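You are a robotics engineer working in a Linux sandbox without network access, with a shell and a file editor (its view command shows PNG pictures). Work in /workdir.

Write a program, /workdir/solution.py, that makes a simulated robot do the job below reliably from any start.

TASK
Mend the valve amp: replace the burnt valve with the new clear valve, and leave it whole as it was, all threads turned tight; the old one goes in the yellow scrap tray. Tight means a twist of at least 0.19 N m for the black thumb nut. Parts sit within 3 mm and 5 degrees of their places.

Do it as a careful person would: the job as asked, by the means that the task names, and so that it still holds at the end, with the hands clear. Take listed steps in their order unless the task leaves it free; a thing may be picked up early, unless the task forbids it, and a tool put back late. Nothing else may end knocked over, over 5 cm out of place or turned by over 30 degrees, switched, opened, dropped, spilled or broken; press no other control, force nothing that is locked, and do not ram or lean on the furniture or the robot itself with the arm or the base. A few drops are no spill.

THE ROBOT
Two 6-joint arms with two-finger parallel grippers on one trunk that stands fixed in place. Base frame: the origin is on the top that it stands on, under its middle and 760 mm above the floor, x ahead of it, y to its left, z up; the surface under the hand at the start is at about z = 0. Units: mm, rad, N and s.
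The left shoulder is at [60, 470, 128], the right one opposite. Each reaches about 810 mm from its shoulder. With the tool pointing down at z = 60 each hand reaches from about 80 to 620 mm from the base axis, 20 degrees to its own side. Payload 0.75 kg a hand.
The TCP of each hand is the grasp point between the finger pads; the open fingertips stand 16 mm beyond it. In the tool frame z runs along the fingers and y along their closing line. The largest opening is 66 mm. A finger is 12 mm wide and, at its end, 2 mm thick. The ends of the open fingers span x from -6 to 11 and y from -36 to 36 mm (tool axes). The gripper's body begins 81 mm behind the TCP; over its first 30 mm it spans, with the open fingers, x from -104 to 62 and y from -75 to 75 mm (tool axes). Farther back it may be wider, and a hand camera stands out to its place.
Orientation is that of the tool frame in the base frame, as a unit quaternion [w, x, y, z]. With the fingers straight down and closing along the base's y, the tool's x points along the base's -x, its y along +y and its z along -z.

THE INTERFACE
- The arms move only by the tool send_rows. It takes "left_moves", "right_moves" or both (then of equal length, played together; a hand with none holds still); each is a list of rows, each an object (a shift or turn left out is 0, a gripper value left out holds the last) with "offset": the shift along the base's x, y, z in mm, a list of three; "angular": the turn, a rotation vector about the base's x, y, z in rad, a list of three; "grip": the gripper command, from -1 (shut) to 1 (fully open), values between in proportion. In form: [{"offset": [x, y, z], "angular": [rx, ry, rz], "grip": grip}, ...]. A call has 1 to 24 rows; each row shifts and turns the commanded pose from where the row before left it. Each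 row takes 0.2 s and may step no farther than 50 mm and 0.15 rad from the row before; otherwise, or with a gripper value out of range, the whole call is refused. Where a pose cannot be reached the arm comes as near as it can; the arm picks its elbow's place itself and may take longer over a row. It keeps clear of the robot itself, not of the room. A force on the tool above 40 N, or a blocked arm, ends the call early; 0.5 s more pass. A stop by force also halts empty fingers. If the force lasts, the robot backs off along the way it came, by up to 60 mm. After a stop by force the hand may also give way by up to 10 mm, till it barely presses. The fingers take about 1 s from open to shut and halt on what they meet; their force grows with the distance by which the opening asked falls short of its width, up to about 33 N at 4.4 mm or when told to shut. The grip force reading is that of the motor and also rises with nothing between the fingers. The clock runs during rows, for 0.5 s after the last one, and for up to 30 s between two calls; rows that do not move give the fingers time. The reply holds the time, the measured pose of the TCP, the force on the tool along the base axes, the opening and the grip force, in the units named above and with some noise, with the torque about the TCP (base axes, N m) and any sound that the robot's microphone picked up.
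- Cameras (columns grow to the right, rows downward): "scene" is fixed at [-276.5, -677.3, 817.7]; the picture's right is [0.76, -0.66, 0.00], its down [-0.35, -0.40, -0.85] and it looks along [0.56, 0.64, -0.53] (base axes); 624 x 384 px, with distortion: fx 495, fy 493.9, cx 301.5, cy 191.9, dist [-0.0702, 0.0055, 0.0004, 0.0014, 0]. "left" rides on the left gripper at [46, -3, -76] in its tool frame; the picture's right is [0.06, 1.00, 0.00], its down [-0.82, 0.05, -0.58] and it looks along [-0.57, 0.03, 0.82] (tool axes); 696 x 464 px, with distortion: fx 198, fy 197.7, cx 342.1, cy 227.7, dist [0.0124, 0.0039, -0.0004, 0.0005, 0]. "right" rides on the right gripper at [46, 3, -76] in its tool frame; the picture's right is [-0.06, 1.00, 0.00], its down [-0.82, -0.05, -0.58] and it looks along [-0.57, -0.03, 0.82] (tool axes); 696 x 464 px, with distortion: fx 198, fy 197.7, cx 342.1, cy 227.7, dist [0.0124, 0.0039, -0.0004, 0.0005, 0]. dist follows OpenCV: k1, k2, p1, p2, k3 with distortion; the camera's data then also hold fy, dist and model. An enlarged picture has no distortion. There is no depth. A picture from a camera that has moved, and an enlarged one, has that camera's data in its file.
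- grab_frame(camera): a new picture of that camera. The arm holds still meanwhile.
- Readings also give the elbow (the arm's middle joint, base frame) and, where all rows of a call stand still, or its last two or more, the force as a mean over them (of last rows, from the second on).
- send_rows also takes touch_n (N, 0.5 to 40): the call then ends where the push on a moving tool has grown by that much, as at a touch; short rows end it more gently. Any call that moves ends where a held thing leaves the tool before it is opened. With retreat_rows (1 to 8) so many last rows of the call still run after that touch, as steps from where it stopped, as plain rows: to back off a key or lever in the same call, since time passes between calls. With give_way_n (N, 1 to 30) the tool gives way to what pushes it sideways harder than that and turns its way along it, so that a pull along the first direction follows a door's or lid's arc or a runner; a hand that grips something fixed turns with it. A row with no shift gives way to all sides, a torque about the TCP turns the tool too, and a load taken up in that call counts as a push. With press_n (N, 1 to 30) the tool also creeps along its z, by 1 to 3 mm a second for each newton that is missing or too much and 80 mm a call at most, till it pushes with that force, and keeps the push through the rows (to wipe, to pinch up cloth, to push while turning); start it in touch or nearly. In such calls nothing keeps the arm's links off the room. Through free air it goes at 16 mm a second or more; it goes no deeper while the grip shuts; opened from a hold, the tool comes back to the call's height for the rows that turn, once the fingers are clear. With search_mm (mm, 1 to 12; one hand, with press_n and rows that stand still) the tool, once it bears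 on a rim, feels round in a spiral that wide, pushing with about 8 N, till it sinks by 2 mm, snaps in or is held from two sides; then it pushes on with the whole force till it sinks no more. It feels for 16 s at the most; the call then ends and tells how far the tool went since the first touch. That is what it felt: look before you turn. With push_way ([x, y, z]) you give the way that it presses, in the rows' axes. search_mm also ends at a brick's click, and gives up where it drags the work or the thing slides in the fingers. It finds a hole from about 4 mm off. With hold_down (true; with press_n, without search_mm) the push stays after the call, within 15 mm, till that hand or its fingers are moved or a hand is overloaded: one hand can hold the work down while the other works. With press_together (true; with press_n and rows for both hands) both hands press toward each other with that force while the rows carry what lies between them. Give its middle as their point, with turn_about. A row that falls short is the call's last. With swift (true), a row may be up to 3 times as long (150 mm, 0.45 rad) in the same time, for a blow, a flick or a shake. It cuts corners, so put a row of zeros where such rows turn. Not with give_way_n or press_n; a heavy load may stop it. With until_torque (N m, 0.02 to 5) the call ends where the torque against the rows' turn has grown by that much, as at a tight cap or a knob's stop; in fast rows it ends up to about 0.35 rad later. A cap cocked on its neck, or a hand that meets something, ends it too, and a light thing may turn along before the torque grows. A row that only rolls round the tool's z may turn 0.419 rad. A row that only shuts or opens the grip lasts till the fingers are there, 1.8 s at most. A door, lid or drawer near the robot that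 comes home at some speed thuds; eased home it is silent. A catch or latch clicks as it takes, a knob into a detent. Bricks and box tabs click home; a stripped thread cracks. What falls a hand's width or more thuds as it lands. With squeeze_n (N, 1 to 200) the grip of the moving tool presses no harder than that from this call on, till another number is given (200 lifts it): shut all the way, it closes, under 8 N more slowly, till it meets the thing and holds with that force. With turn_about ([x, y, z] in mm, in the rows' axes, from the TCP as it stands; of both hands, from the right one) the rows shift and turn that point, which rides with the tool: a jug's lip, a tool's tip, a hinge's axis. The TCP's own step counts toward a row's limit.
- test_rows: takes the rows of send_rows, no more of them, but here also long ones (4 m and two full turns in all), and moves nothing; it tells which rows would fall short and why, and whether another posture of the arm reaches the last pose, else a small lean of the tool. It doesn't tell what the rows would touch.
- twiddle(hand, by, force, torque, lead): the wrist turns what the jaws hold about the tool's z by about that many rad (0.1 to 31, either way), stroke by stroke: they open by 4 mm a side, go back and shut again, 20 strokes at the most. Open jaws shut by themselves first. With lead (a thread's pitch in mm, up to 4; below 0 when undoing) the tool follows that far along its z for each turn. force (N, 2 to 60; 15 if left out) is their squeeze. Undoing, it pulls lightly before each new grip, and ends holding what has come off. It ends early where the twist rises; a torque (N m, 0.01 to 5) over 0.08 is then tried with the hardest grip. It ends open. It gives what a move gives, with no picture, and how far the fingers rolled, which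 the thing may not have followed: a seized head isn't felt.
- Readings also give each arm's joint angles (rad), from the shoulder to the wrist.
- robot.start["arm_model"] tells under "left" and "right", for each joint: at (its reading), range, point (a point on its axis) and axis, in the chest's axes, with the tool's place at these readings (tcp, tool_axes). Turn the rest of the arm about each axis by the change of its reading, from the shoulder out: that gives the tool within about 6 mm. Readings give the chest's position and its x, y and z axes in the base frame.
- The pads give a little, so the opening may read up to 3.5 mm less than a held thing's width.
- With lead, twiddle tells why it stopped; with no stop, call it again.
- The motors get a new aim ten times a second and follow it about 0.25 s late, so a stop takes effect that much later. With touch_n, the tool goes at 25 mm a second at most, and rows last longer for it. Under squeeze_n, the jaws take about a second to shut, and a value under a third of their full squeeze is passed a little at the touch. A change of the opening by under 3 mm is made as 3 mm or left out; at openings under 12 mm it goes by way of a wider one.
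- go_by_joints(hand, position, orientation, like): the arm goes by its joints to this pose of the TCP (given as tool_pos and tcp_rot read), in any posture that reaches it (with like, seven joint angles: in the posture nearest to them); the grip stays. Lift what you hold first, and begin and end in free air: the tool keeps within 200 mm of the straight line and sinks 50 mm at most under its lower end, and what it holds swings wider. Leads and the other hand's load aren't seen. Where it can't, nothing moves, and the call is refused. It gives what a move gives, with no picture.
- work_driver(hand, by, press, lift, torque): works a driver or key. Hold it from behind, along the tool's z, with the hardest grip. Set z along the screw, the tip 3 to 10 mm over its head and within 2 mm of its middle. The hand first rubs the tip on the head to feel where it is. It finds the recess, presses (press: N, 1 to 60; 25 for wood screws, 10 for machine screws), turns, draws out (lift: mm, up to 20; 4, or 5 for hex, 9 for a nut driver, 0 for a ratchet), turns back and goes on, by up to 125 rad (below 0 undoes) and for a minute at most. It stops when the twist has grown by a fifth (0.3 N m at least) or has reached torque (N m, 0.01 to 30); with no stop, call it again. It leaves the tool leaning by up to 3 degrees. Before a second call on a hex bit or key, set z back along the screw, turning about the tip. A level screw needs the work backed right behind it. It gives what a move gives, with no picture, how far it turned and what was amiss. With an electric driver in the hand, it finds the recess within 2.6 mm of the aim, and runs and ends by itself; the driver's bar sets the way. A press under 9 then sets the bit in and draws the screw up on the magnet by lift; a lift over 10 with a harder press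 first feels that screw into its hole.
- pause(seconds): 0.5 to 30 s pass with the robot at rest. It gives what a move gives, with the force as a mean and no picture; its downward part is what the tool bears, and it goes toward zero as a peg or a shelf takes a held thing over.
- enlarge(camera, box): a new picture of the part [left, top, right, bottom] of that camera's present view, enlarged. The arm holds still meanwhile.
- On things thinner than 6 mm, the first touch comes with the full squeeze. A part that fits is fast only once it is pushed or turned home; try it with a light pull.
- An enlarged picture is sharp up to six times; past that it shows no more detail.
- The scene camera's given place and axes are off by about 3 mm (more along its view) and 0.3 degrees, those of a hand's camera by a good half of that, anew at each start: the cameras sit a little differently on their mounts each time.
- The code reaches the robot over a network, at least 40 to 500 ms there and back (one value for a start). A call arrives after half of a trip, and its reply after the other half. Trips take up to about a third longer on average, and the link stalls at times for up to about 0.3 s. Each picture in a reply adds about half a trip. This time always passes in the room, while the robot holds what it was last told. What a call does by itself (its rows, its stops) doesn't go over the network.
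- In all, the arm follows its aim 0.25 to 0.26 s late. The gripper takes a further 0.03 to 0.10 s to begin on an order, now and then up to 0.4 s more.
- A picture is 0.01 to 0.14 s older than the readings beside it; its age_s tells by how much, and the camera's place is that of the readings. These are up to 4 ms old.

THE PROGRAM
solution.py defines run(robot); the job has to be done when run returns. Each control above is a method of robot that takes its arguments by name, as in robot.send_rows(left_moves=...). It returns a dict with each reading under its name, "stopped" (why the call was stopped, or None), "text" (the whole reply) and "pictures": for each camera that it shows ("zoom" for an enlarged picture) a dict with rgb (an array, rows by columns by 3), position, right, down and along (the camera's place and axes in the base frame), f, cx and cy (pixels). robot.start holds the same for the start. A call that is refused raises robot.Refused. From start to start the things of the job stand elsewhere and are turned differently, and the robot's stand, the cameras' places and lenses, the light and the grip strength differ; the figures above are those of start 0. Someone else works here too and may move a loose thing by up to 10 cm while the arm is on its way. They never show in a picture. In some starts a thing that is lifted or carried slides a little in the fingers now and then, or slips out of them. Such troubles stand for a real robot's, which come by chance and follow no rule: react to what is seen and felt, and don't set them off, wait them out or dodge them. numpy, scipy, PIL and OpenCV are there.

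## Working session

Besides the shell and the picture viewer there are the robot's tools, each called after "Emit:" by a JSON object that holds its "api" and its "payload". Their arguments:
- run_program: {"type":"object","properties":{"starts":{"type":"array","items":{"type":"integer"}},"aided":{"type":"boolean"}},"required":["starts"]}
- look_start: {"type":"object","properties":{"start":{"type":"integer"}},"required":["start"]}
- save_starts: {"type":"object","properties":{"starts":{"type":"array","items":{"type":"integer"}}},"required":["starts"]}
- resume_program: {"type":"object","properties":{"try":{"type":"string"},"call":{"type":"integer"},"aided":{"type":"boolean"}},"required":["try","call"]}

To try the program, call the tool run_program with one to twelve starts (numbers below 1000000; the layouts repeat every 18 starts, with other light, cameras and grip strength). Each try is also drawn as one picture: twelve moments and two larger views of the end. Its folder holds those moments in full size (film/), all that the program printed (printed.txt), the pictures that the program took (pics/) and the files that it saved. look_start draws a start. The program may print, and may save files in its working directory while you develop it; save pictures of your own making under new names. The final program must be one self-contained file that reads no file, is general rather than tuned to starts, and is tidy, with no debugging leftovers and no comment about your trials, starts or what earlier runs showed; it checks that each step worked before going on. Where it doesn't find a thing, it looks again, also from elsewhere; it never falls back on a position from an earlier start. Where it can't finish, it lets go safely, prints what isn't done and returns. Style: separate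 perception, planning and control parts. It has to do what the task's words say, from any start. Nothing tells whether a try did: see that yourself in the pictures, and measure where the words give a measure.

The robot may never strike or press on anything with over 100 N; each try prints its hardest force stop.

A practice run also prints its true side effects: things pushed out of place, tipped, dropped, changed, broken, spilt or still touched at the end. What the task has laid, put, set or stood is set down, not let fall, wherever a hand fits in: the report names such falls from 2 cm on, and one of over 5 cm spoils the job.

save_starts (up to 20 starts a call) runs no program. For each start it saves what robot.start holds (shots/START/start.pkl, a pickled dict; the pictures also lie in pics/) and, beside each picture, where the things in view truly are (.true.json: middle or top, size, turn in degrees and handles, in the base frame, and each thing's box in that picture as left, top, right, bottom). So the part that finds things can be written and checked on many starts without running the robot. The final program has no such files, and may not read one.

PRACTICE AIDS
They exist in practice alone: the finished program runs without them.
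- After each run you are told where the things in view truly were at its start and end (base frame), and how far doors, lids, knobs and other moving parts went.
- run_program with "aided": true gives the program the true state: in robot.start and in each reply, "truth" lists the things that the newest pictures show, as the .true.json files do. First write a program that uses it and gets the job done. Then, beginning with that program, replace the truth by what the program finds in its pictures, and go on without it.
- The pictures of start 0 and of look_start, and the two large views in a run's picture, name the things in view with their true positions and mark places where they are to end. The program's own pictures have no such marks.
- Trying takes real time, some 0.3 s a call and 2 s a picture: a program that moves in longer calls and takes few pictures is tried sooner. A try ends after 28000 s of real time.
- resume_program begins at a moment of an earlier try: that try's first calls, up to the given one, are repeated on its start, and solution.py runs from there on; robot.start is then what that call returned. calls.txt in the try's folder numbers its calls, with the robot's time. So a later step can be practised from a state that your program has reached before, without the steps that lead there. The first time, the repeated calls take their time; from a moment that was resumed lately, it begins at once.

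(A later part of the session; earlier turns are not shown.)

```bash
cd /workdir && cat src/p6_job.py
```

```text
class Worker:
    """The skills of the arm that does the job: looking, searching, carrying, picking, placing and inserting."""

    NUDGES = [(0, 0), (0, 0), (0.4, 1.1), (-1.1, 0.4), (-0.4, -1.1), (1.1, -0.4),
              (-1.7, 1.7), (-1.7, -1.7), (1.7, -1.7), (1.7, 1.7)]

    def __init__(self, robot, side):
        self.arm = Arm(robot, side)
        self.bench = self.arm.bench
        self.planner = Planner(self.bench)

    def check_hold(self):
        body = self.bench.held
        if body and self.arm.opening < self.planner.hold(body).width - 8:
            self.bench.lose(body)
            raise Trouble(f"the {body.name} has left the fingers")

    def look(self, closely_at=None):
        """Updates the bench from a new picture, and from an enlarged one of the given part if that is small."""
        self.check_hold()
        fit = self.bench.update(self.arm.picture())
        count, share = fit.agreement(self.bench.amp)
        if count > 50 and share < 0.3:
            raise Trouble("the amp is not where it should be")
        if closely_at not in (None, self.bench.guard):
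            middle = apply(self.bench.pose(closely_at), closely_at.solids[0].points.mean(0))
            fit = self.bench.update(self.arm.close_up(middle))
        return fit

    def expect(self, body, fit, share=0.55):
        """Gives a part up for lost unless the fit shows it, or else a second and close look."""
        if not fit.shows(body, share) and not self.look(body).shows(body, share):
            self.bench.lose(body)
            raise Trouble(f"the {body.name} is not where it should be")

    def spot(self, body):
        """Looks for a lost part in the present view, closely at each likely place."""
        bench, picture = self.bench, self.look().picture
        if body is bench.tray:
            return bench.find_tray(picture)
        zoom = SIGNS[body.kind].zoom
        found = bench.recall(body, self.arm.close_up(bench.middle(body), zoom)) or any(
            bench.recognise(body, patch, self.arm.close_up((bench.pose(bench.board) @ patch)[:3, 3], zoom))
            for patch in bench.patches(body, picture))
        if found and body is bench.guard:
            bench.update(self.arm.close_up(bench.middle(body), 2))
        return found

    def search(self, body):
        """Looks for a part, if it is lost, from one view after another. True once its place is known."""
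        if body.located or self.spot(body):
            return True
        for view in self.planner.search_views(body):
            self.travel(view)
            if self.spot(body):
                return True
        return False

    def locate(self, body):
        if not self.search(body):
            raise Trouble(f"the {body.name} is nowhere to be seen")

    def go(self, *corners):
        self.arm.follow(self.planner.way(self.arm.pose, *corners))
        self.check_hold()

    def travel(self, goal):
        """Goes up, across and down to the goal."""
        arm, planner = self.arm, self.planner
        end = planner.over(goal)
        wrist = planner.joints(planner.within_reach(end))[5]
        if abs(wrist - arm.joints[5]) > 1:
            self.go(planner.over(arm.pose))
            arm.roll_to(wrist, step=0.2 if self.bench.held is self.bench.guard else 0.41)
        self.go(planner.over(arm.pose), end, goal)

    def retreat(self):
        """Lets go of all but a carried part, and rises into free air from whatever state a trouble has left."""
        arm = self.arm
        with suppress(Trouble):
            self.check_hold()
        if arm.shut and not self.bench.held:
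            arm.grip(arm.opening + 16)
        arm.rise(self.planner.over(arm.pose)[2, 3] - arm.pose[2, 3])
        arm.sync()
        self.check_hold()

    def reach(self, body, *goals):
        """Brings the fingers to a part that is to go to these poses."""
        self.locate(body)
        arm, hold, grip = self.arm, self.planner.hold(body), self.planner.grip(body, *goals)
        if grip is None:
            self.bench.lose(body)
            raise Trouble(f"the hand can't get at the {body.name}")
        self.travel(raised(self.bench.pose(body) @ grip, hold.hover))
        arm.grip(hold.opening)
        self.bench.loosen(body, spread(0.3, 0))
        self.expect(body, self.look(body))
        arm.glide(raised(self.bench.pose(body) @ grip, hold.hover - 17), 8)
        arm.glide(self.bench.pose(body) @ grip, 6)
        self.expect(body, self.look(), 0.35)
        arm.settle(self.bench.pose(body) @ grip, 0.7)

    def clasp(self, body, squeeze):
        self.arm.grip(0, squeeze_n=squeeze)
        if abs(self.arm.opening - self.planner.hold(body).width) > 4.5:
            self.bench.lose(body)
            raise Trouble(f"the fingers did not shut on the {body.name}")

    def pick(self, body, *goals):
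        self.reach(body, *goals)
        self.clasp(body, self.planner.hold(body).squeeze)
        self.bench.take(body)

    def lift(self, height):
        """Draws the held part straight up out of its place, and sees that it came along."""
        arm, body, start = self.arm, self.bench.held, self.arm.pose
        arm.glide(raised(start, height), 3, free=False)
        arm.glide(raised(arm.pose, 20), 10)
        if not self.look().shows(body, 0.4):
            arm.glide(start, 5, free=False)
            self.bench.lose(body)
            raise Trouble(f"the {body.name} did not come along")

    def topple(self, nut):
        """Tips over a nut that stands on its rim."""
        self.reach(nut)
        way = self.bench.middle(nut) - apply(self.arm.pose, FINGER_REACH * UP)
        self.arm.glide(shift(*1.3 * way[:2]) @ self.arm.pose, 3, free=False)
        self.bench.lose(nut)
        self.go(self.planner.over(self.arm.pose))
        self.arm.grip(66)

    def tip_flat(self, guard):
        """Takes the guard, which stands on its edge, by its upper flange and lets it down flat on a free place."""
        arm, planner = self.arm, self.planner
        self.pick(guard)
        arm.glide(planner.over(arm.pose), 5, free=False)
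        self.check_hold()
        goal = planner.carrying(guard, self.bench.board, planner.parking(guard))
        self.travel(raised(goal, 25))
        arm.glide(raised(goal, -2), 3, free=False)
        arm.grip(FLANGE_HOLD.opening)
        self.bench.lose(guard)
        self.go(arm.pose @ shift(z=-30), planner.over(arm.pose))

    def obtain(self, body, height, *goals):
        """Picks a part up from wherever it is, unless the hand has it already."""
        self.locate(body)
        if body is not self.bench.held:
            if self.bench.on_rim(body):
                self.topple(body)
            elif self.bench.on_edge(body):
                self.tip_flat(body)
            self.pick(body, *goals)
            self.lift(height)

    def straighten(self, body, most):
        """Sets the held part down in a roomy place and takes it anew, if it is more aslant in the hand than this."""
        if tilt_of(self.bench.pose(body, self.bench.hand)) > most:
            self.park()
            self.obtain(body, 10)

    def release(self, support, seat, doubt):
        """Lets go of the held part, which now has this pose on a support, and looks at it from above."""
        arm, body = self.arm, self.bench.held
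        hold = HOLDS[body.kind]
        arm.relax()
        arm.grip(hold.opening)
        self.bench.put(body, support, seat, doubt)
        arm.glide(raised(arm.pose, hold.hover), 8)
        self.expect(body, self.look(body))

    def set_down(self, seat):
        """Sets the held part down at this seat on the board."""
        arm, bench, body = self.arm, self.bench, self.bench.held
        self.travel(self.planner.carrying(body, bench.board, raised(seat, 35)))
        self.look()
        arm.glide(self.planner.carrying(body, bench.board, raised(seat, 6)), 8)
        arm.glide(self.planner.carrying(body, bench.board, raised(seat, -2)), 2, free=False)
        self.check_hold()
        rest = bench.pose(body, bench.board)
        if rest[2, 3] > seat[2, 3] + 5:
            raise Trouble(f"the {body.name} did not get down")
        self.release(bench.board, frame(seat[:3, :3], (*rest[:2, 3], seat[2, 3])),
                     spread(3, 3, 4) if bench.lies(body) else spread(1.5, 0.1, 0.1, 1.5 * (body is bench.guard)))

    def park(self):
        self.set_down(self.planner.parking(self.bench.held))

    def put_aside(self, body, height):
        self.obtain(body, height)
        self.park()

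    def hover_to_lay(self, place):
        self.travel(raised(self.planner.laying(self.bench.held, place)[0], 50))
        return self.look().picture

    def lay(self, place):
        """Lays the valve that the hand holds upright over a place down flat on it, and backs away."""
        arm, valve = self.arm, self.bench.held
        poses = self.planner.laying(valve, place)
        arm.glide(raised(poses[0], 8), 10)
        arm.grip(0, squeeze_n=8)
        self.check_hold()
        arm.follow([raised(poses[0], 4), raised(poses[0], 1)] + [raised(pose, -2) for pose in poses], free=False)
        arm.grip(VALVE_HOLD.opening)
        self.bench.put(valve, None, frame(None, place), spread(0, 0))
        self.bench.lose(valve)
        self.go(arm.pose @ shift(z=-50), raised(poses[0], 70))

    def insert(self, seat, depth, proof=lambda: True):
        """Slides the held part down to a seat on the amp, which it enters this far above it.

        It tries again a little to the side as long as the part isn't seen there, or fails the proof.
        """
        arm, bench, body = self.arm, self.bench, self.bench.held

        def aim(height, nudge=(0, 0)):
            return self.planner.carrying(body, bench.amp, shift(*nudge, height) @ seat)

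        self.travel(aim(depth + 25))
        self.look(body)
        for nudge in self.NUDGES:
            arm.glide(aim(depth + 6, nudge), 6)
            self.look(body)
            tip = apply(bench.pose(body, bench.hand), (0, 0, -HOLDS[body.kind].depth))
            arm.settle(aim(depth, nudge), 0.35, tip, above=4)
            arm.sink(bench.offset(body, seat)[1] - depth + 5)
            if depth > 5 and bench.offset(body, seat)[1] < depth - 2:
                arm.glide(aim(-2), 1.5, free=False)
            self.look()
            beside, height, turn = bench.offset(body, seat)
            if beside < 3 and height < depth / 2 and turn < 3 * DEG and proof():
                return
            arm.glide(raised(arm.pose, depth + 12 - height), 3, free=False)
        raise Trouble(f"the {body.name} does not go into its place")

    def let_go(self):
        """Sets down what the hand holds, on a free place if it can, else right below; then takes the hand away."""
        arm, bench = self.arm, self.bench
        with suppress(Trouble):
            self.retreat()
            if bench.held and bench.held.kind == "valve" and not bench.lies(bench.held):
                place = apply(bench.pose(bench.board), self.planner.parking(bench.held)[:3, 3] * (1, 1, 0))
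                self.hover_to_lay(place)
                self.lay(place)
            elif bench.held:
                self.park()
        with suppress(Trouble):
            if bench.held:
                arm.rise(-arm.pose[2, 3], touch_n=5)
                bench.lose(bench.held)
            self.retreat()


# ======================================================================================
# The job
# ======================================================================================

class Job(Worker):
    """The steps of the repair. Each one checks its own result, and can be taken up again after a trouble."""

    ATTEMPTS = 5
    TIGHT = 0.19
    LEAD = THREAD_PITCH / (2 * np.pi)

    def __init__(self, robot):
        pictures = [Picture(robot.start["pictures"][camera]) for camera in ("scene", "left", "right")]
        self.mats = by_score([mat for picture in pictures for mat in find_mats(picture, picture.pose)])
        super().__init__(robot, "right" if self.mats and self.mats[0][1, 3] < 0 else "left")
        self.burnt, self.socket, self.loose = None, None, set()

    def steps(self):
        return [("find the amp and the tray", self.prepare),
                ("take off the first thumb nut", lambda: self.remove_nut(0)),
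                ("take off the second thumb nut", lambda: self.remove_nut(1)),
                ("take off the guard", lambda: self.put_aside(self.bench.guard, 20)),
                ("tell which valve is burnt", self.inspect),
                ("pull and scrap the burnt valve", lambda: self.remove(self.burnt, self.socket, self.pull_valve)),
                ("plug in the new valve", self.fit_valve),
                ("gather what has fallen", self.gather),
                ("put the guard back", self.fit_guard),
                ("screw the first thumb nut tight", lambda: self.fit_nut(0)),
                ("screw the second thumb nut tight", lambda: self.fit_nut(1)),
                ("take the hand away", self.withdraw)]

    def attempt(self, step):
        """Does a step; after a trouble it backs off, takes a new look at the board and tries again."""
        for count in range(self.ATTEMPTS):
            try:
                if count:
                    self.retreat()
                    self.survey()
                step()
                return True
            except Trouble as trouble:
                print(f"Trouble: {trouble}.")
        return False

    def survey(self):
        """Makes sure where the board and the amp are, from as many views as it takes."""
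        arm, bench, planner = self.arm, self.bench, self.planner
        if not bench.held:
            arm.grip(66)
        mats = [bench.pose(bench.board)] if bench.amp.located else self.mats[:2]
        views = [view for mat in mats for view in planner.overviews(mat)] + list(planner.sweep())
        for view in views:
            self.travel(view)
            picture = arm.picture()
            if bench.discover(picture):
                return
            for closer in [view for mat in bench.mats(picture)[:1] for view in planner.overviews(mat)][:1]:
                self.travel(closer)
                if bench.discover(arm.picture()):
                    return
        raise Trouble("the amp is not to be seen")

    def prepare(self):
        if not self.bench.amp.located:
            self.arm.sync()
            self.survey()
        self.locate(self.bench.tray)

    def remove(self, body, seat, undo):
        """Takes a part off its seat on the amp and stows it. One that falls out of sight or reach is left for later."""
        if body in self.loose and not self.search(body):
            return
        self.locate(body)
        if self.bench.sits(body, seat):
            undo()
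        self.loose.add(body)
        if body is self.bench.held or self.planner.grip(body) is not None:
            self.stow(body)

    def stow(self, body):
        if body is self.burnt:
            self.scrap()
        else:
            self.put_aside(body, 10)
        self.loose.remove(body)

    def gather(self):
        for body in list(self.loose):
            self.stow(body)

    def nut_seat(self, index, height=0.0):
        return shift(*STUDS[index], GUARD_HEIGHT + height)

    def nut_height(self, index):
        return np.clip(self.bench.offset(self.bench.nuts[index], self.nut_seat(index))[1], 0, THREAD_LENGTH)

    def regrip(self, nut, wrist, squeeze):
        """Opens, rolls the wrist to this angle, and shuts on the nut again, in line with its stud."""
        arm, bench = self.arm, self.bench
        arm.grip(NUT_HOLD.opening + 10)
        arm.roll_to(wrist)
        self.expect(nut, self.look(), 0.45)
        arm.settle(bench.pose(nut) @ pointing_down((0, 0, NUT_HOLD.height), yaw_of(bench.pose(bench.hand, nut))), 0.9)
        arm.relax()
        self.clasp(nut, squeeze)

    def turn_nut(self, index, angle, step=0.41, **options):
        """Turns the gripped nut, positive to tighten, and follows it along the thread. Gives the angle turned."""
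        arm, before = self.arm, self.arm.joints[5]
        whole = arm.roll(angle, step, **options)
        turned = before - arm.joints[5]
        height = np.clip(self.nut_height(index) - turned * self.LEAD, 0, THREAD_LENGTH)
        self.bench.put(self.bench.nuts[index], self.bench.amp, self.nut_seat(index, height), spread(0.1, 0.3))
        if not whole:
            raise Trouble("a thumb nut does not turn freely")
        return turned

    def comes_off(self, nut):
        """Pulls lightly at the gripped nut, and takes it along if it follows."""
        arm, bench, start = self.arm, self.bench, self.arm.pose
        bench.take(nut)
        arm.glide(raised(start, 6), 2, free=False)
        if arm.pose[2, 3] > start[2, 3] + 3:
            self.loose.add(nut)
            self.lift(10)
            return True
        bench.put(nut, *bench.taken_from, spread(0.1, 0.3))
        arm.bear(start, 0)
        return False

    def unscrew(self, index):
        """Turns a nut off its stud, till it comes along with the hand."""
        arm, nut = self.arm, self.bench.nuts[index]
        self.reach(nut)
        left = (THREAD_LENGTH - self.nut_height(index)) / self.LEAD
        if left < 2 * np.pi:
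            self.clasp(nut, NUT_HOLD.squeeze)
            if self.comes_off(nut):
                return
        for stroke in range(14):
            self.regrip(nut, -arm.WRIST_RANGE, NUT_HOLD.squeeze if stroke else 200)
            if not stroke:
                left += self.turn_nut(index, -0.5, 0.05)
            left += self.turn_nut(index, arm.joints[5] - arm.WRIST_RANGE)
            if left < 0 and self.comes_off(nut):
                return
        raise Trouble("a thumb nut does not come off")

    def remove_nut(self, index):
        self.remove(self.bench.nuts[index], self.nut_seat(index), lambda: self.unscrew(index))

    def inspect(self):
        """Tells the burnt valve by its dull top."""
        arm, bench = self.arm, self.bench
        amp = bench.pose(bench.amp)
        tops = [apply(amp, (GUARD_AT[0] + x, 0, SOCKET_HEIGHT + VALVE_HEIGHT)) for x in (0, -30, 20)]
        for view in self.planner.views(tops, tops[0][2] + 70, amp, 18 * DEG):
            self.travel(view)
            self.look()
            gloss = [bench.gloss(arm.close_up(apply(bench.pose(valve), 45 * UP), 4), valve) for valve in bench.valves]
            if min(gloss) < 0.6 * max(gloss):
                index = int(np.argmin(gloss))
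                self.burnt, self.socket = bench.valves[index], shift(*SOCKETS[index], SOCKET_HEIGHT)
                self.burnt.name = "burnt valve"
                return
        raise Trouble("neither valve looks burnt")

    def pull_valve(self):
        arm, bench, valve = self.arm, self.bench, self.burnt
        self.pick(valve)
        line, free = arm.pose, CONTACT_LENGTH - bench.offset(valve, self.socket)[1]
        for force in range(8, 65, 4):
            pulled = arm.bear(line, -force)
            self.check_hold()
            if arm.pose[2, 3] > line[2, 3] + max(free, 0) + 2:
                bench.loosen(valve, spread(3, 3, 5))
                arm.glide(raised(line, max(arm.pose[2, 3] - line[2, 3], PIN_LENGTH) + 4), 3, free=False)
                return self.lift(5)
            if not pulled:
                break
        arm.relax()
        bench.lose(valve)
        raise Trouble("the burnt valve does not come out")

    def scrap(self):
        bench, planner, valve, tray = self.bench, self.planner, self.burnt, self.bench.tray
        self.locate(valve)
        if bench.in_tray(valve):
            return
        self.obtain(valve, 15)
        for view in planner.views([bench.pose(tray)[:3, 3]], 200):
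            self.travel(view)
        bench.lose(tray)
        self.locate(tray)
        if bench.lies(valve):
            flat = bench.pose(tray, bench.board) @ shift(z=TRAY_FLOOR) @ planner.rest(valve)
            self.set_down(planner.seat(valve, bench.board, flat))
            return
        if bench.tray_floor(self.hover_to_lay(apply(bench.pose(tray), TRAY_FLOOR * UP)))[0] < 0.7:
            bench.lose(tray)
            raise Trouble("the tray is not where it should be")
        self.lay(apply(bench.pose(tray), TRAY_FLOOR * UP))
        if bench.tray_floor(self.look().picture)[1] < 0.05:
            raise Trouble("the burnt valve does not show in the tray")

    def stand_up(self, valve):
        """Stands a fallen valve in its block again, so that it can be taken from above."""
        bench = self.bench
        self.obtain(valve, 10)
        self.straighten(valve, 60 * DEG)
        seat = self.planner.seat(valve, bench.amp, bench.pose(bench.board, bench.amp) @ shift(*BLOCK_AT, BLOCK_HEIGHT))
        self.insert(seat, PIN_LENGTH)
        self.release(bench.board, bench.pose(valve, bench.board), spread(1.0, 1.0, 2.0))

    def press_home(self):
        """Pushes the held valve into the socket, harder and harder till it snaps. True if it went in."""
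        arm, bench, valve = self.arm, self.bench, self.bench.held
        seat = self.socket @ upright((0, 0, 0), yaw_of(bench.pose(valve, bench.amp)))
        line, start = self.planner.carrying(valve, bench.amp, seat), arm.pose[2, 3]
        for force in range(12, 65, 4):
            if not arm.bear(line, force) or arm.push > 33:
                break
            if arm.heard("snap"):
                arm.bear(line, force - 4)
                break
        arm.bear(line, 0)
        return arm.pose[2, 3] < start - CONTACT_LENGTH / 2

    def fit_valve(self):
        bench, valve = self.bench, self.bench.spare
        self.locate(valve)
        if tilt_of(bench.pose(valve, bench.hand if valve is bench.held else None)) > 30 * DEG:
            self.stand_up(valve)
        if bench.sits(valve, self.socket, CONTACT_LENGTH + 1):
            self.pick(valve)
            self.press_home()
        else:
            self.obtain(valve, 15, bench.pose(bench.amp) @ self.socket)
            self.insert(raised(self.socket, CONTACT_LENGTH), PIN_LENGTH - CONTACT_LENGTH, self.press_home)
        self.look()
        self.release(bench.amp, bench.pose(valve, bench.amp), spread(0.5, 1.0, 1.0))
        beside, height, turn = bench.offset(valve, self.socket)
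        if beside > 2 or height > 2 or turn > 4 * DEG:
            raise Trouble("the new valve is not home")

    def fit_guard(self):
        bench, guard = self.bench, self.bench.guard
        seat = shift(*GUARD_AT, GUARD_HEIGHT)
        self.obtain(guard, 15 if guard.parent is bench.amp else 5)
        self.straighten(guard, 10 * DEG)
        seat = self.planner.seat(guard, bench.amp, seat)
        self.insert(seat, STUD_HEIGHT - GUARD_HEIGHT + GUARD_PLATE)
        self.release(bench.amp, bench.pose(guard, bench.amp), spread(1.0, 1.0, 0.5, 0.5))
        beside, height, turn = bench.offset(guard, seat)
        if beside > 2.5 or height > 2 or turn > 2 * DEG:
            raise Trouble("the guard does not lie on its posts")
        bench.put(guard, bench.amp, seat, spread(0.7, 0.05, 0.05, 0.4))

    def fit_nut(self, index):
        arm, bench, nut = self.arm, self.bench, self.bench.nuts[index]
        self.locate(nut)
        if bench.sits(nut, self.nut_seat(index)):
            self.reach(nut)
            left = self.nut_height(index) / self.LEAD - 4.0
        else:
            seat = self.nut_seat(index, THREAD_LENGTH)
            self.obtain(nut, 5)
            self.straighten(nut, 8 * DEG)
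            self.insert(self.planner.seat(nut, bench.amp, seat), STUD_HEIGHT - seat[2, 3])
            arm.relax()
            bench.put(nut, bench.amp, seat, spread(0.3, 0.3))
            left = THREAD_LENGTH / self.LEAD - 1.0
        while left > 0.2:
            self.regrip(nut, arm.WRIST_RANGE, NUT_HOLD.squeeze)
            left -= self.turn_nut(index, min(left, arm.joints[5] + arm.WRIST_RANGE), until_torque=0.3)
        twist = self.tighten(index)
        arm.grip(NUT_HOLD.opening)
        arm.glide(raised(arm.pose, NUT_HOLD.hover), 8)
        bench.loosen(nut, spread(0, 1))
        self.expect(nut, self.look(nut))
        if self.nut_height(index) > 1.5:
            raise Trouble("a thumb nut is stuck above the guard")
        print(f"Thumb nut {index + 1} is tight at {twist:.2f} N m.")

    def tighten(self, index):
        """Turns a nut on in small steps till it is well over tight. Gives its twist, beyond the wrist's friction."""
        arm, twists = self.arm, []
        for _ in range(4):
            self.regrip(self.bench.nuts[index], 2.0, 200)
            while arm.joints[5] > -2.0:
                friction = min(np.median(twists[:6]), 0.2) if twists else 0.2
                recent = np.array(twists[-4:] or [0.0]) - friction
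                if recent[-1] > 1.75 * self.TIGHT or recent.min() > 1.25 * self.TIGHT:
                    return recent[-1]
                self.turn_nut(index, 0.07 if recent[-1] > 0.08 else 0.15)
                twists.append(arm.twist)
        raise Trouble("a thumb nut does not get tight")

    def withdraw(self):
        self.go(raised(self.arm.pose, max(330 - self.arm.pose[2, 3], 0)))


def run(robot):
    job = Job(robot)
    steps = job.steps()
    for number, (_, step) in enumerate(steps):
        if not job.attempt(step):
            job.let_go()
            print("Not done: " + "; ".join(name for name, _ in steps[number:]) + ".")
            return
    print("The amp is mended.")
```

```bash
cd /workdir && cat src/p4_planning.py && cat dev/dbg.py
```

```text
# ======================================================================================
# Planning
# ======================================================================================

class Hold:
    """How a kind of part is held: the TCP's height on it, its width there, the opening before, the squeeze.

    The part reaches from depth under its own origin to top over it.
    """

    def __init__(self, height, width, opening, squeeze, depth, top, yaws):
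        self.height, self.width, self.opening, self.squeeze = height, width, opening, squeeze
        self.depth, self.yaws = depth, np.radians(yaws)
        self.hover = top + FINGER_REACH - height + 25


NUT_HOLD = Hold(19.0, 2 * NUT_RADIUS - 1, 40, 22, 0.0, NUT_HEIGHT, range(0, 360, 15))
GUARD_HOLD = Hold(5.0, 2 * GUARD_HALF[0], 66, 28, GUARD_DEPTH, 0.0, (-90, 90))
FLANGE_HOLD = Hold(5.0, GUARD_DEPTH, 44, 28, 0.0, 0.0, (-90, 90))
VALVE_HOLD = Hold(52.0, 2 * GLASS_RADIUS - 1, 46, 200, PIN_LENGTH, VALVE_HEIGHT, range(0, 360, 15))
POKE = Hold(19.0, 0, 0, 22, 0.0, NUT_HEIGHT, range(90, 271, 15))
HOLDS = {"nut": NUT_HOLD, "guard": GUARD_HOLD, "valve": VALVE_HOLD}


def hand_distance(points, opening):
    """How far each point (tool frame) lies from the fingers, their crossbar, the camera and the bracket opposite."""
    x, y, z = points[:, 0], abs(points[:, 1]), points[:, 2]
    back = FINGER_REACH - z
    finger = np.max([-back, opening / 2 - y, 0.9 * (y - opening / 2 - np.minimum(3 + 0.45 * back, 25)),
                     0.95 * (abs(x) - np.minimum(7 + 0.33 * back, 29))], axis=0)
    crossbar = np.max([z + 78, abs(x) - 36, y - 76], axis=0)
    camera = np.max([z + 60, abs(x - 50) - 20, y - 14], axis=0)
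    bracket = np.max([z + 85, abs(x + 70) - 39, y - 28], axis=0)
    return np.min([finger, crossbar, camera, bracket], axis=0)


def room_for(poses, points, hold):
    """The least distance between these points and the hand at these poses, when it is open for a hold."""
    return min(hand_distance(apply(inverse(pose), points), hold.opening).min() for pose in poses)


def fingertips_at(height, yaw, lean):
    """A tool pose with the fingertips just past the z axis, and their lower corners at this height."""
    tips = 3.5 * np.sin(lean) * heading_way(yaw) + (height + 6 * abs(np.sin(lean))) * UP
    return pointing_down(tips, yaw, lean) @ shift(z=-FINGER_REACH)


class Planner:
    """Chooses grasps, parking places and ways that the arm can reach and that keep the hand clear."""

    ROOM = 12.0
    LEANS = [np.radians(leans) for leans in ([0], [-18, 18], [-27, 27], [-36, 36])]

    def __init__(self, bench):
        self.bench, self.chain = bench, bench.chain

    def bearing(self, point):
        """The heading from the shoulder to a point."""
        x, y = point[:2] - self.chain.shoulder[:2]
        return np.arctan2(y, x)

    def wrist_turn(self, pose):
        return abs(wrap(yaw_of(pose) - self.bearing(pose[:3, 3])))

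    def joints(self, pose):
        """The joint readings for a pose that the arm reaches with some height to spare, or None."""
        joints = self.bench.joints_for(pose, self.chain.zero)
        if joints is None:
            return None
        joints[5] = wrap(joints[5])
        spare = self.bench.joints_for(raised(pose, 12), joints)
        return joints if self.chain.allows(joints) and self.chain.allows(spare) else None

    def workable(self, pose):
        """Whether the arm gets well over a pose, with its wrist bent enough to make fine moves."""
        joints = self.joints(raised(pose, 30))
        return joints is not None and joints[4] > 0.55

    def within_reach(self, pose):
        """The pose, leaning outward as little as it takes for the arm to reach it."""
        axis = np.cross(heading_way(self.bearing(pose[:3, 3])), UP)
        for lean in np.radians(range(0, 51, 3)):
            leaning = moved(pose, np.r_[0, 0, 0, axis * lean])
            if self.joints(leaning) is not None:
                return leaning
        raise Trouble("a place is out of the arm's reach")

    def obstacles(self, *ignored):
        layout = self.bench.layout(self.bench.state)
        return np.vstack([apply(layout[body][0], solid.skin) for body in self.bench.parts
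                          if body not in ignored and body.parent is not self.bench.hand
                          for solid in body.solids if solid.planes is not None])

    def fence(self):
        """Points to keep off: the arm's own foot, and beyond the board's far side, where other things may stand."""
        board, foot = self.bench.pose(self.bench.board), self.chain.shoulder[:2]
        far = np.sign(board[:2, 0] @ (board[:2, 3] - foot)) * (MAT_HALF[0] + 50)
        return np.vstack([lathe([(130, 20), (130, 50), (100, 50), (70, 80), (70, 110), (70, 130)], foot),
                          apply(board, [(far, y, z) for y in range(-300, 301, 15) for z in (60, 110, 160)])])

    def hold(self, body):
        return POKE if self.bench.on_rim(body) else FLANGE_HOLD if self.bench.on_edge(body) else HOLDS[body.kind]

    def pokes(self, nut):
        """Sets of poses for the shut fingers before a nut on its rim, first those that push it toward free room."""
        others = cKDTree(apply(inverse(self.bench.pose(nut)), self.obstacles(nut)))
        sides = [inverse(lying(NUT_HEIGHT, yaw)) for yaw in (0, np.pi)]
        sets = [[side @ shift(-20) @ fingertips_at(2, yaw, lean) for yaw in POKE.yaws for lean in leans]
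                for side in by_score((others.query(apply(side, (25, 0, 0)))[0], side) for side in sides)
                for leans in self.LEANS]
        return [[pose for pose in poses if room_for([pose], NUT[0].skin, POKE) > 1] for poses in sets]

    def upper_flange(self, guard):
        """The frame, on a guard that stands on its edge, of the face that is uppermost."""
        side = np.sign(self.bench.pose(guard)[2, 0])
        return frame(rot((0, side * np.pi / 2, 0)), (side * GUARD_HALF[0], 0, -GUARD_DEPTH / 2))

    def grips(self, body):
        """Sets of hand poses on a part, the preferred one first. A fallen new valve is best taken aslant."""
        hold = self.hold(body)
        if hold is POKE:
            return self.pokes(body)
        if body.kind != "valve":
            top = self.upper_flange(body) if hold is FLANGE_HOLD else shift()
            return [[top @ fingertips_at(hold.height - FINGER_REACH, yaw, lean) for yaw in hold.yaws for lean in leans]
                    for leans in self.LEANS]
        if self.bench.lies(body):
            manners = [([50], [0])] * (body is self.bench.spare) + [([70, 110], [0]), ([50, 70, 110], [-20, 0, 20])]
            return [[upright((0, 0, height), roll * DEG) @ pointing_down((9 if roll else 6, 0, 0), 0, -slant * DEG)
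                     for slant in slants for roll in rolls for height in (40, 52)] for slants, rolls in manners]
        return [[pointing_down((0, 0, hold.height), yaw) for yaw in hold.yaws]]

    def best(self, choices, obstacles, body):
        """Of (choice, hand poses) pairs, the choice that is reachable and roomy, with little wrist turn.

        Also gives the room that is left round the hand as it comes down to these poses, open for this part.
        """
        points, rated = np.vstack([obstacles, self.fence()]), []
        for choice, poses in choices:
            descent = [raised(pose, height) for pose in poses for height in np.arange(0, max(111 - pose[2, 3], 1), 20)]
            room = min(self.ROOM, room_for(descent, points, self.hold(body)))
            rated.append((room - max(map(self.wrist_turn, poses)), (choice, poses, room)))
        for choice, poses, room in by_score(rated):
            if all(map(self.workable, poses)):
                return choice, room
        return None, -np.inf

    def grip(self, body, *goals):
        """The hand's pose on a part for taking it, from above, from where it lies to these poses; or None."""
        places, obstacles, options = [self.bench.pose(body), *goals], self.obstacles(body), []
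        for grips in self.grips(body):
            options.append(self.best([(grip, [place @ grip for place in places]) for grip in grips], obstacles, body))
            if options[-1][1] > 2.5:
                break
        grip, room = max(options, key=lambda option: option[1])
        return grip if room > 0 else None

    def carrying(self, body, support, seat):
        """The hand's pose that puts the held part at this pose on a support."""
        return self.bench.pose(support) @ seat @ self.bench.pose(self.bench.hand, body)

    def turned(self, body, support, seat, obstacles, *later):
        """A seat for the held part, turned about the vertical as suits the present grip and any later ones best.

        Also gives the room that it leaves the hand.
        """
        middle, base = apply(seat, self.bench.middle(body, body)), self.bench.pose(support)
        grips, yaws = [self.bench.pose(self.bench.hand, body), *later], HOLDS[body.kind].yaws
        seats = [upright(middle, yaw) @ shift(*-middle) @ seat for yaw in yaws - yaws[0]]
        return self.best([(each, [base @ each @ grip for grip in grips]) for each in seats], obstacles, body)

    def seat(self, body, support, seat):
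        seat, room = self.turned(body, support, seat, self.obstacles(body))
        if room < 0:
            raise Trouble(f"the hand can't get the {body.name} to its place")
        return seat

    def rest(self, body):
        """How the held part rests on level ground at the origin.

        A valve that lies does so with the fingers level. A guard on its edge leans so far that it will sink flat.
        """
        if self.bench.on_edge(body):
            leaning = frame(rot((0, -50 * DEG * self.upper_flange(body)[0, 2], 0)))
            return raised(leaning, -apply(leaning, GUARD[1].points)[:, 2].min())
        if not self.bench.lies(body):
            return shift(z=HOLDS[body.kind].depth)
        roll = wrap(yaw_of(self.bench.pose(self.bench.hand, body)), np.pi)
        return shift(z=VALVE_RADIUS) @ lying(2 * VALVE_MIDDLE) @ upright((0, 0, 0), -roll)

    def parking(self, body):
        """A free seat on the mat for the held part: the guard's next to the amp, others far from it."""
        bench, rest = self.bench, self.rest(body)
        board, amp = bench.pose(bench.board), bench.pose(bench.amp, bench.board)[:3, 3]
        shoulder, obstacles = apply(inverse(board), self.chain.shoulder), self.obstacles(body)
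        others, skin = cKDTree(obstacles[:, :2]), np.vstack([solid.skin for solid in body.solids])
        rows = np.arange(25 - MAT_HALF[1], MAT_HALF[1] - 24.9, 5)
        if body is bench.guard:
            beside = (0, np.sign(shoulder[1]) * (MAT_HALF[1] + 45), -MAT_HEIGHT)
            places = [(0, y, 0) for y in sorted(rows, key=lambda y: abs(y - amp[1]))] + [beside]
            seats = [upright(place, np.pi / 2) @ rest for place in places]
        else:
            seats = [shift(x, y) @ rest for x in np.arange(-60, 61, 5) for y in rows[::-3]]
            seats.sort(key=lambda seat: 0.1 * norm(seat[:3, 3] - shoulder) - abs(seat[1, 3] - amp[1]))
        later = self.grips(body)[0][:1] if bench.lies(body) else []
        for least in (self.ROOM, self.ROOM / 2, 2):
            for seat in seats:
                free = others.query(apply(board @ seat, skin)[:, :2])[0].min()
                if norm(seat[:2, 3] - shoulder[:2]) > 180 and free > least + 3:
                    seat, room = self.turned(body, bench.board, seat, obstacles, *later)
                    if room >= least and self.wrist_turn(self.carrying(body, bench.board, seat)) < 1.3:
                        return seat
        raise Trouble(f"there is no free place for the {body.name}")

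    def laying(self, valve, place):
        """The hand's poses that stand a held valve's foot beyond a place and then let the valve swing down on it."""
        length = norm(apply(self.bench.pose(valve, self.bench.hand), (0, 0, -PIN_LENGTH)))
        points, rated = self.obstacles(valve, self.bench.tray), []
        for lean in np.radians([20, 30, 40, 50]):
            for turn in np.radians(range(-60, 61, 15)):
                yaw = self.bearing(place) + turn
                foot = place + 36 * heading_way(yaw)
                poses = [pointing_down(foot + length * (np.cos(t) * UP - np.sin(t) * heading_way(yaw))
                                       + 2 * np.sin(t) * UP, yaw, lean) for t in np.linspace(lean, 72 * DEG, 12)]
                rated.append((min(room_for(poses, points, VALVE_HOLD), self.ROOM) / 2 - abs(turn) - 3 * lean, poses))
        for poses in by_score(rated):
            if all(self.joints(pose) is not None for pose in (raised(poses[0], 50), poses[-1])):
                return poses
        raise Trouble("the place for the valve is out of the arm's reach")

    def over(self, pose):
        """The pose, raised till the fingers and what they hold are well above the amp."""
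        held, lowest = self.bench.held, pose[2, 3] - FINGER_REACH
        if held:
            points = np.vstack([-HOLDS[held.kind].depth * UP, *(solid.points for solid in held.solids)])
            lowest = min(lowest, apply(pose @ self.bench.pose(held, self.bench.hand), points)[:, 2].min())
        return raised(pose, max(MAT_HEIGHT + STUD_HEIGHT + 25 - lowest, 0))

    def way(self, *corners):
        """Poses along straight lines through the corners, closer where they sink; they may lean to stay in reach."""
        poses = []
        for start, end in zip(corners, corners[1:]):
            step = gap(start, end)
            count = int(np.ceil(max(norm(step[:3]) / 32, -step[2] / 20, norm(step[3:]) / 0.12, 0.01)))
            poses += [self.within_reach(moved(start, step * k / count)) for k in range(1, count + 1)]
        return poses

    def view(self, point, height, along=None, ahead=0.0):
        """A pose at this height from which the camera sees the point clear of the fingers, or None.

        The picture's width runs along the y axis of the pose along, if one is given. The line of sight
        runs the given angle ahead of the tool's axis.
        """
        yaw = self.bearing(point)
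        if along is not None:
            yaw += wrap(yaw_of(along) - yaw, np.pi)
        for lean in np.radians(range(0, 51, 5)):
            pose = pointing_down((0, 0, 0), yaw, lean)
            eye = apply(pose, self.bench.camera.seat[:3, 3])
            sight = np.tan(lean + ahead) * heading_way(yaw) - UP
            pose[:3, 3] = point - sight * (height + eye[2] - point[2]) - eye
            if self.joints(pose) is not None:
                return pose
        return None

    def views(self, points, *manner):
        return (view for view in (self.view(point, *manner) for point in points) if view is not None)

    def overviews(self, mat):
        """Views of a whole mat from high above."""
        return self.views([apply(mat, (0, y, 0)) for y in (0, 70, -70)], 330, mat, 9 * DEG)

    def sweep(self):
        """Views of the room before the arm."""
        x, y, _ = self.chain.shoulder
        return self.views([np.array([x + 220, y * share, 0]) for share in (0.5, 0, 1)], 330, np.eye(4), 9 * DEG)

    def search_views(self, body):
        """Views that cover the board and its surroundings, beginning where a part was last seen."""
        board = self.bench.pose(self.bench.board)
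        grid = [(x, y, 0) for x in (-150, -50, 50) for y in (-270, -135, 0, 135, 270)]
        first = np.clip(apply(inverse(board), body.last_seen), grid[0], grid[-1])
        grid.sort(key=lambda point: norm(point - first))
        return self.views(apply(board, [first, *grid]), 290, board, 6 * DEG)


# ---------------------------------------------------------------- development only
import pickle, base64, zlib, time, io, traceback
from PIL import Image
np.set_printoptions(precision=2,suppress=True,linewidth=170)
class Log:
    f=None; n=0; truth=None; job=None; save=True
def log(*a):
    if Log.f is None: Log.f=open('log.txt','w')
    print(*a,file=Log.f,flush=True)
def six(T): return np.r_[T[:3,3],np.degrees(rotvec(T[:3,:3]))]
def tsix(T): return np.r_[T[:3,3],np.degrees(rotvec(T[:3,:3]@pointing_down((0,0,0),yaw_of(T))[:3,:3].T))[:2],np.degrees(yaw_of(T))]
def dsix(d): return np.r_[d[:3],np.degrees(d[3:])]
def fm(v,p=1): return '['+' '.join(('%.*f'%(p,x)) for x in v)+']'
class Spy:
    def __init__(s,robot,first=0): s.r=robot; s.start=robot.start; s.Refused=robot.Refused; Log.n=first; Log.truth=robot.start.get('truth')
    def __getattr__(s,name):
        f=getattr(s.r,name)
        def call(**k):
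            r=f(**k); Log.n+=1
            if r.get('truth'): Log.truth=r['truth']
            if name not in('grab_frame','enlarge'):
                side='right' if 'right_moves' in k or k.get('hand')=='right' else 'left'
                rows=k.get(side+'_moves'); a=name
                if rows:
                    a='%dr %s %.2f'%(len(rows),fm(np.sum([w.get('offset',[0,0,0]) for w in rows],0)),np.sum([w.get('angular',[0,0,0]) for w in rows],0)[2])
                    if 'grip' in rows[0]: a+=' g%.0f'%((rows[0]['grip']+1)*33)
                    a+=''.join(' %s=%s'%(x,y) for x,y in k.items() if not x.endswith('_moves'))
                log('#%d'%Log.n,a,'t',r.get('t'),'p',fm(r[side+'_tool_pos']),'J6 %.3f'%r[side+'_joint angles'][6],'F',fm(r[side+'_wrist_force']),'T',fm(r[side+'_torque'],2),'op',r.get(side+'_opening'),r.get(side+'_grip_force'),
                    ('STOP '+r['stopped'][:110]) if r['stopped'] else '',{x:y for x,y in r.items() if x not in KNOWN and not x.startswith(('left_','right_','left joints','right joints','stopped'))} or '')
            return r
        return call
KNOWN={'stopped','text','t','chest position','chest axes','pictures','truth','taken'}
def draw(fit,fn=None,k=1):
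    im=np.clip(fit.picture.rgb,0,255).astype(np.uint8)
    if k!=1: im=cv2.resize(im,None,fx=k,fy=k,interpolation=cv2.INTER_CUBIC)
    lay=fit.world.layout(fit.state)
    for e in fit.edges:
        err,_,noise=fit.misfit(e,lay); uv=e.pixels+err[:,None]*e.normals
        for a,g in zip(uv,e.found&(abs(err)<2*noise)):
            x,y=np.round((a+.5)*k-.5).astype(int); im[max(y,0):y+2,max(x,0):x+2]=(0,255,0) if g else (255,0,255)
    if fn: Image.fromarray(im).save(fn)
    return im
G=globals()
class Pk(pickle.Pickler):
    def persistent_id(s,o):
        if isinstance(o,Spy): return '@robot'
        if isinstance(o,type) and G.get(o.__name__) is o and o.__module__==Body.__module__: return o.__name__
        for n in('BOARD','AMP','GUARD','NUT','VALVE','CLEAR_VALVE','TRAY'):
            if o is G[n]: return n
def dumps(o):
    b=io.BytesIO(); Pk(b).dump(o); return b.getvalue()
def loads(data,robot=None):
    class U(pickle.Unpickler):
        def persistent_load(s,n): return robot if n=='@robot' else G[n]
    d=U(io.BytesIO(data)).load(); w=d['world'] if 'world' in d else d['job'].bench
    for b in w.bodies: b.kind=b.name.split()[-1]; b.last_seen=getattr(b,'last_seen',np.zeros(3))
    w.spare.solids=CLEAR_VALVE
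    if 'job' in d: old='loose' not in d['job'].__dict__; d['step']={6:5,7:6}.get(d['step'],d['step']) if old else d['step']; d['job'].__dict__.setdefault('loose',d['job'].__dict__.get('unparked',set())); d['job'].arm.__dict__.setdefault('shut',False)
    return d
def save_look(world,pic,tag=''):
    if not Log.save: return
    name='L%03d%s'%(Log.n,tag)
    Image.fromarray(pic.rgb.astype(np.uint8)).save(name+'.png',compress_level=1)
    open(name+'.pkl','wb').write(dumps(dict(world=world,truth=Log.truth,pic={k:v for k,v in pic.__dict__.items() if k!='rgb'})))
def load_look(name):
    d=loads(open(name+'.pkl','rb').read()); p=Picture.__new__(Picture); p.__dict__.update(d['pic']); p.rgb=np.array(Image.open(name+'.png').convert('RGB'),np.float32); p.truth=d['truth']
    return d['world'],p
def checkpoint(job,step):
    a=job.arm; r,w=a.reply,getattr(a,'whole',None); a.reply={k:v for k,v in r.items() if k!='pictures'}; a.whole=None
    open('ck%03d.pkl'%Log.n,'wb').write(dumps(dict(job=job,n=Log.n,step=step))); a.reply,a.whole=r,w
def short(b,w): return 'solid' if isinstance(b,Solid) else {'thumb nut':'nut%d'%(b is w.nuts[1]),'fitted valve':'v%d'%(b is w.valves[1]),'burnt valve':'burnt','new valve':'new'}.get(b.name,b.name)
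def truth(*names):
    for t in (Log.truth or []):
        if any(n in t['name'] for n in names): log('   T',t['name'],t.get('centre',t.get('top')),t.get('yaw'),t.get('tilt'))
def instrument():
    def after(cls,name,report,before=None):
        f=getattr(cls,name)
        def g(s,*a,**k):
            m=before(s,*a) if before else None
            r=f(s,*a,**k); report(s,m,r,*a); return r
        setattr(cls,name,g)
    def pre(w,pic,*a):
        save_look(w,pic); return w.pose(w.hand,w.amp)
    def post(w,h0,fit,pic):
        held=[b for b in w.parts if b.parent is w.hand]
        log('#%d look'%Log.n,' '.join('%s:%d/%.2f'%(short(b,w),*fit.agreement(b)) for b in w.parts if fit.agreement(b)[0]>7),'| hand',fm(tsix(w.pose(w.hand,w.amp))),'corr',fm(dsix(gap(h0,w.pose(w.hand,w.amp)))),
            *(('| held',fm(six(w.pose(held[0],w.amp))),'grip',fm(tsix(w.pose(w.hand,held[0])))) if held else ()))
        if held:
            p=w.pose(held[0])[:3,3]; c=[t for t in (Log.truth or []) if held[0].name.split()[-1] in t['name'] and 'centre' in t and 'amp' not in t['name']]
            if c: t=min(c,key=lambda t: norm(np.array(t['centre'][:2])-p[:2])); log('   T',t['name'],t['centre'],t['yaw'],t['tilt'])
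    after(Bench,'update',post,pre)
    after(Bench,'discover',lambda w,m,r,p: log('   discover',r,fm(six(w.pose(w.board))),fm(six(w.pose(w.amp,w.board))),fm(np.degrees(w.state[:6]))),lambda w,p: save_look(w,p,'d'))
    after(Bench,'calibrate',lambda w,m,r,p: log('   calibrate',fm(six(w.pose(w.camera,w.hand)),2)))
    after(Bench,'find_tray',lambda w,m,r,p: log('   tray',r,fm(six(w.pose(w.tray,w.board)))))
    after(Bench,'gloss',lambda w,m,r,p,v: log('   gloss',short(v,w),r),lambda w,p,v: save_look(w,p,'g'))
    after(Bench,'tray_floor',lambda w,m,r,p: log('   tray_floor',r),lambda w,p: save_look(w,p,'t'))
    after(Bench,'patches',lambda w,m,r,b,p: log('   patches',short(b,w),[fm((w.pose(w.board)@x)[:3,3],0) for x in r]),lambda w,b,p: save_look(w,p,'s'))
    after(Bench,'confirm',lambda w,m,r,pl,p,sh: r and (log('   confirm',r,fm(six(w.pose(pl[0][0]))),'mid',fm(w.middle(pl[0][0]))),truth(pl[0][0].name.split()[-1])),lambda w,pl,p,sh: save_look(w,p,'c'))
    after(Fit,'shows',lambda f,m,r,b,*a: r or b is f.world.held or log('   not shown',short(b,f.world),'%d/%.2f'%f.agreement(b)))
    after(Arm,'settle',lambda a,m,r,goal,tol,tip=(0,0,0),*k: log('   settled',fm(dsix(gap(a.pose,goal))),'beside %.2f'%a.fine_steps(goal,tip)[3],'sag',fm(a.friction.state[:,0]*1e3,0),'play',fm(a.friction.state[:,1]*1e3,0)))
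    after(Arm,'send',lambda a,m,r,*k: a.lag() is None or log('      lag',fm(a.lag()*1e3,0)))
    after(Arm,'bear',lambda a,m,r,line,force: log('   bear',force,fm(dsix(gap(a.pose,line)))))
    after(Bench,'offset',lambda w,m,r,b,seat: log('   offset',short(b,w),'%.1f %.1f %.1f'%(r[0],r[1],r[2]/DEG)))
    for n in('travel','reach','lift','release','park','insert','regrip','retreat','survey','spot','lay','let_go','stand_up','topple'):
        for cls in(Worker,Job):
            if n in cls.__dict__: after(cls,n,lambda *a: None,lambda *a,n=n: log('-',n))
    after(Job,'turn_nut',lambda j,m,r,*a: log('   turned %.3f twist %.2f'%(r,j.arm.twist)))
    go=Worker.go
    def dropping(s,*corners):
        b=s.bench.held
        if b and Log.step in DROPS and len(corners)>1:
            kind,amount=DROPS.pop(Log.step); arm=s.arm; log('** TEST',kind,amount)
            if kind=='drop': arm.glide(raised(arm.pose,amount),10)
            if kind=='mid': go(s,*corners[:-2],moved(s.planner.over(arm.pose),gap(s.planner.over(arm.pose),s.planner.over(corners[-1]))*amount))
            arm.grip(arm.opening+14); arm.call('pause',seconds=1.5); arm.grip(0); s.check_hold()
        return go(s,*corners)
    Worker.go=dropping
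    steps=Job.steps
    def numbered(job):
        Log.job=job
        def wrap_step(i,name,f):
            def g():
                log('== STEP',i,name,'call',Log.n); checkpoint(job,i); Log.step=i
                if i>STOP_AFTER: raise SystemError('stop')
                try: f()
                except Trouble as e: log('!! TROUBLE',type(e).__name__,e); raise
            return g
        return [(n,wrap_step(i,n,f)) for i,(n,f) in enumerate(steps(job))][Log.first:]
    Job.steps=numbered
Log.first=0; Log.step=-1; DROPS={}; STOP_AFTER=99; CK=None; EXPERIMENT=None
plain_run=run
def run(robot):
    instrument(); t0=time.process_time()
    if CK:
        spy=Spy(robot); d=loads(CK,spy); Log.n=d['n']; Log.first=d['step']; job=d['job']
        if 'left_tool_pos' in robot.start: job.arm.reply=robot.start
        Job.__new__=lambda cls,r: job; Job.__init__=lambda s,r: None
    else: spy=Spy(robot)
    try:
        if EXPERIMENT: EXPERIMENT(job if CK else Job(spy))
        else: plain_run(spy)
    except SystemError: pass
    except Exception: log(traceback.format_exc()); print(traceback.format_exc()[-600:])
    log('cpu',time.process_time()-t0)
```

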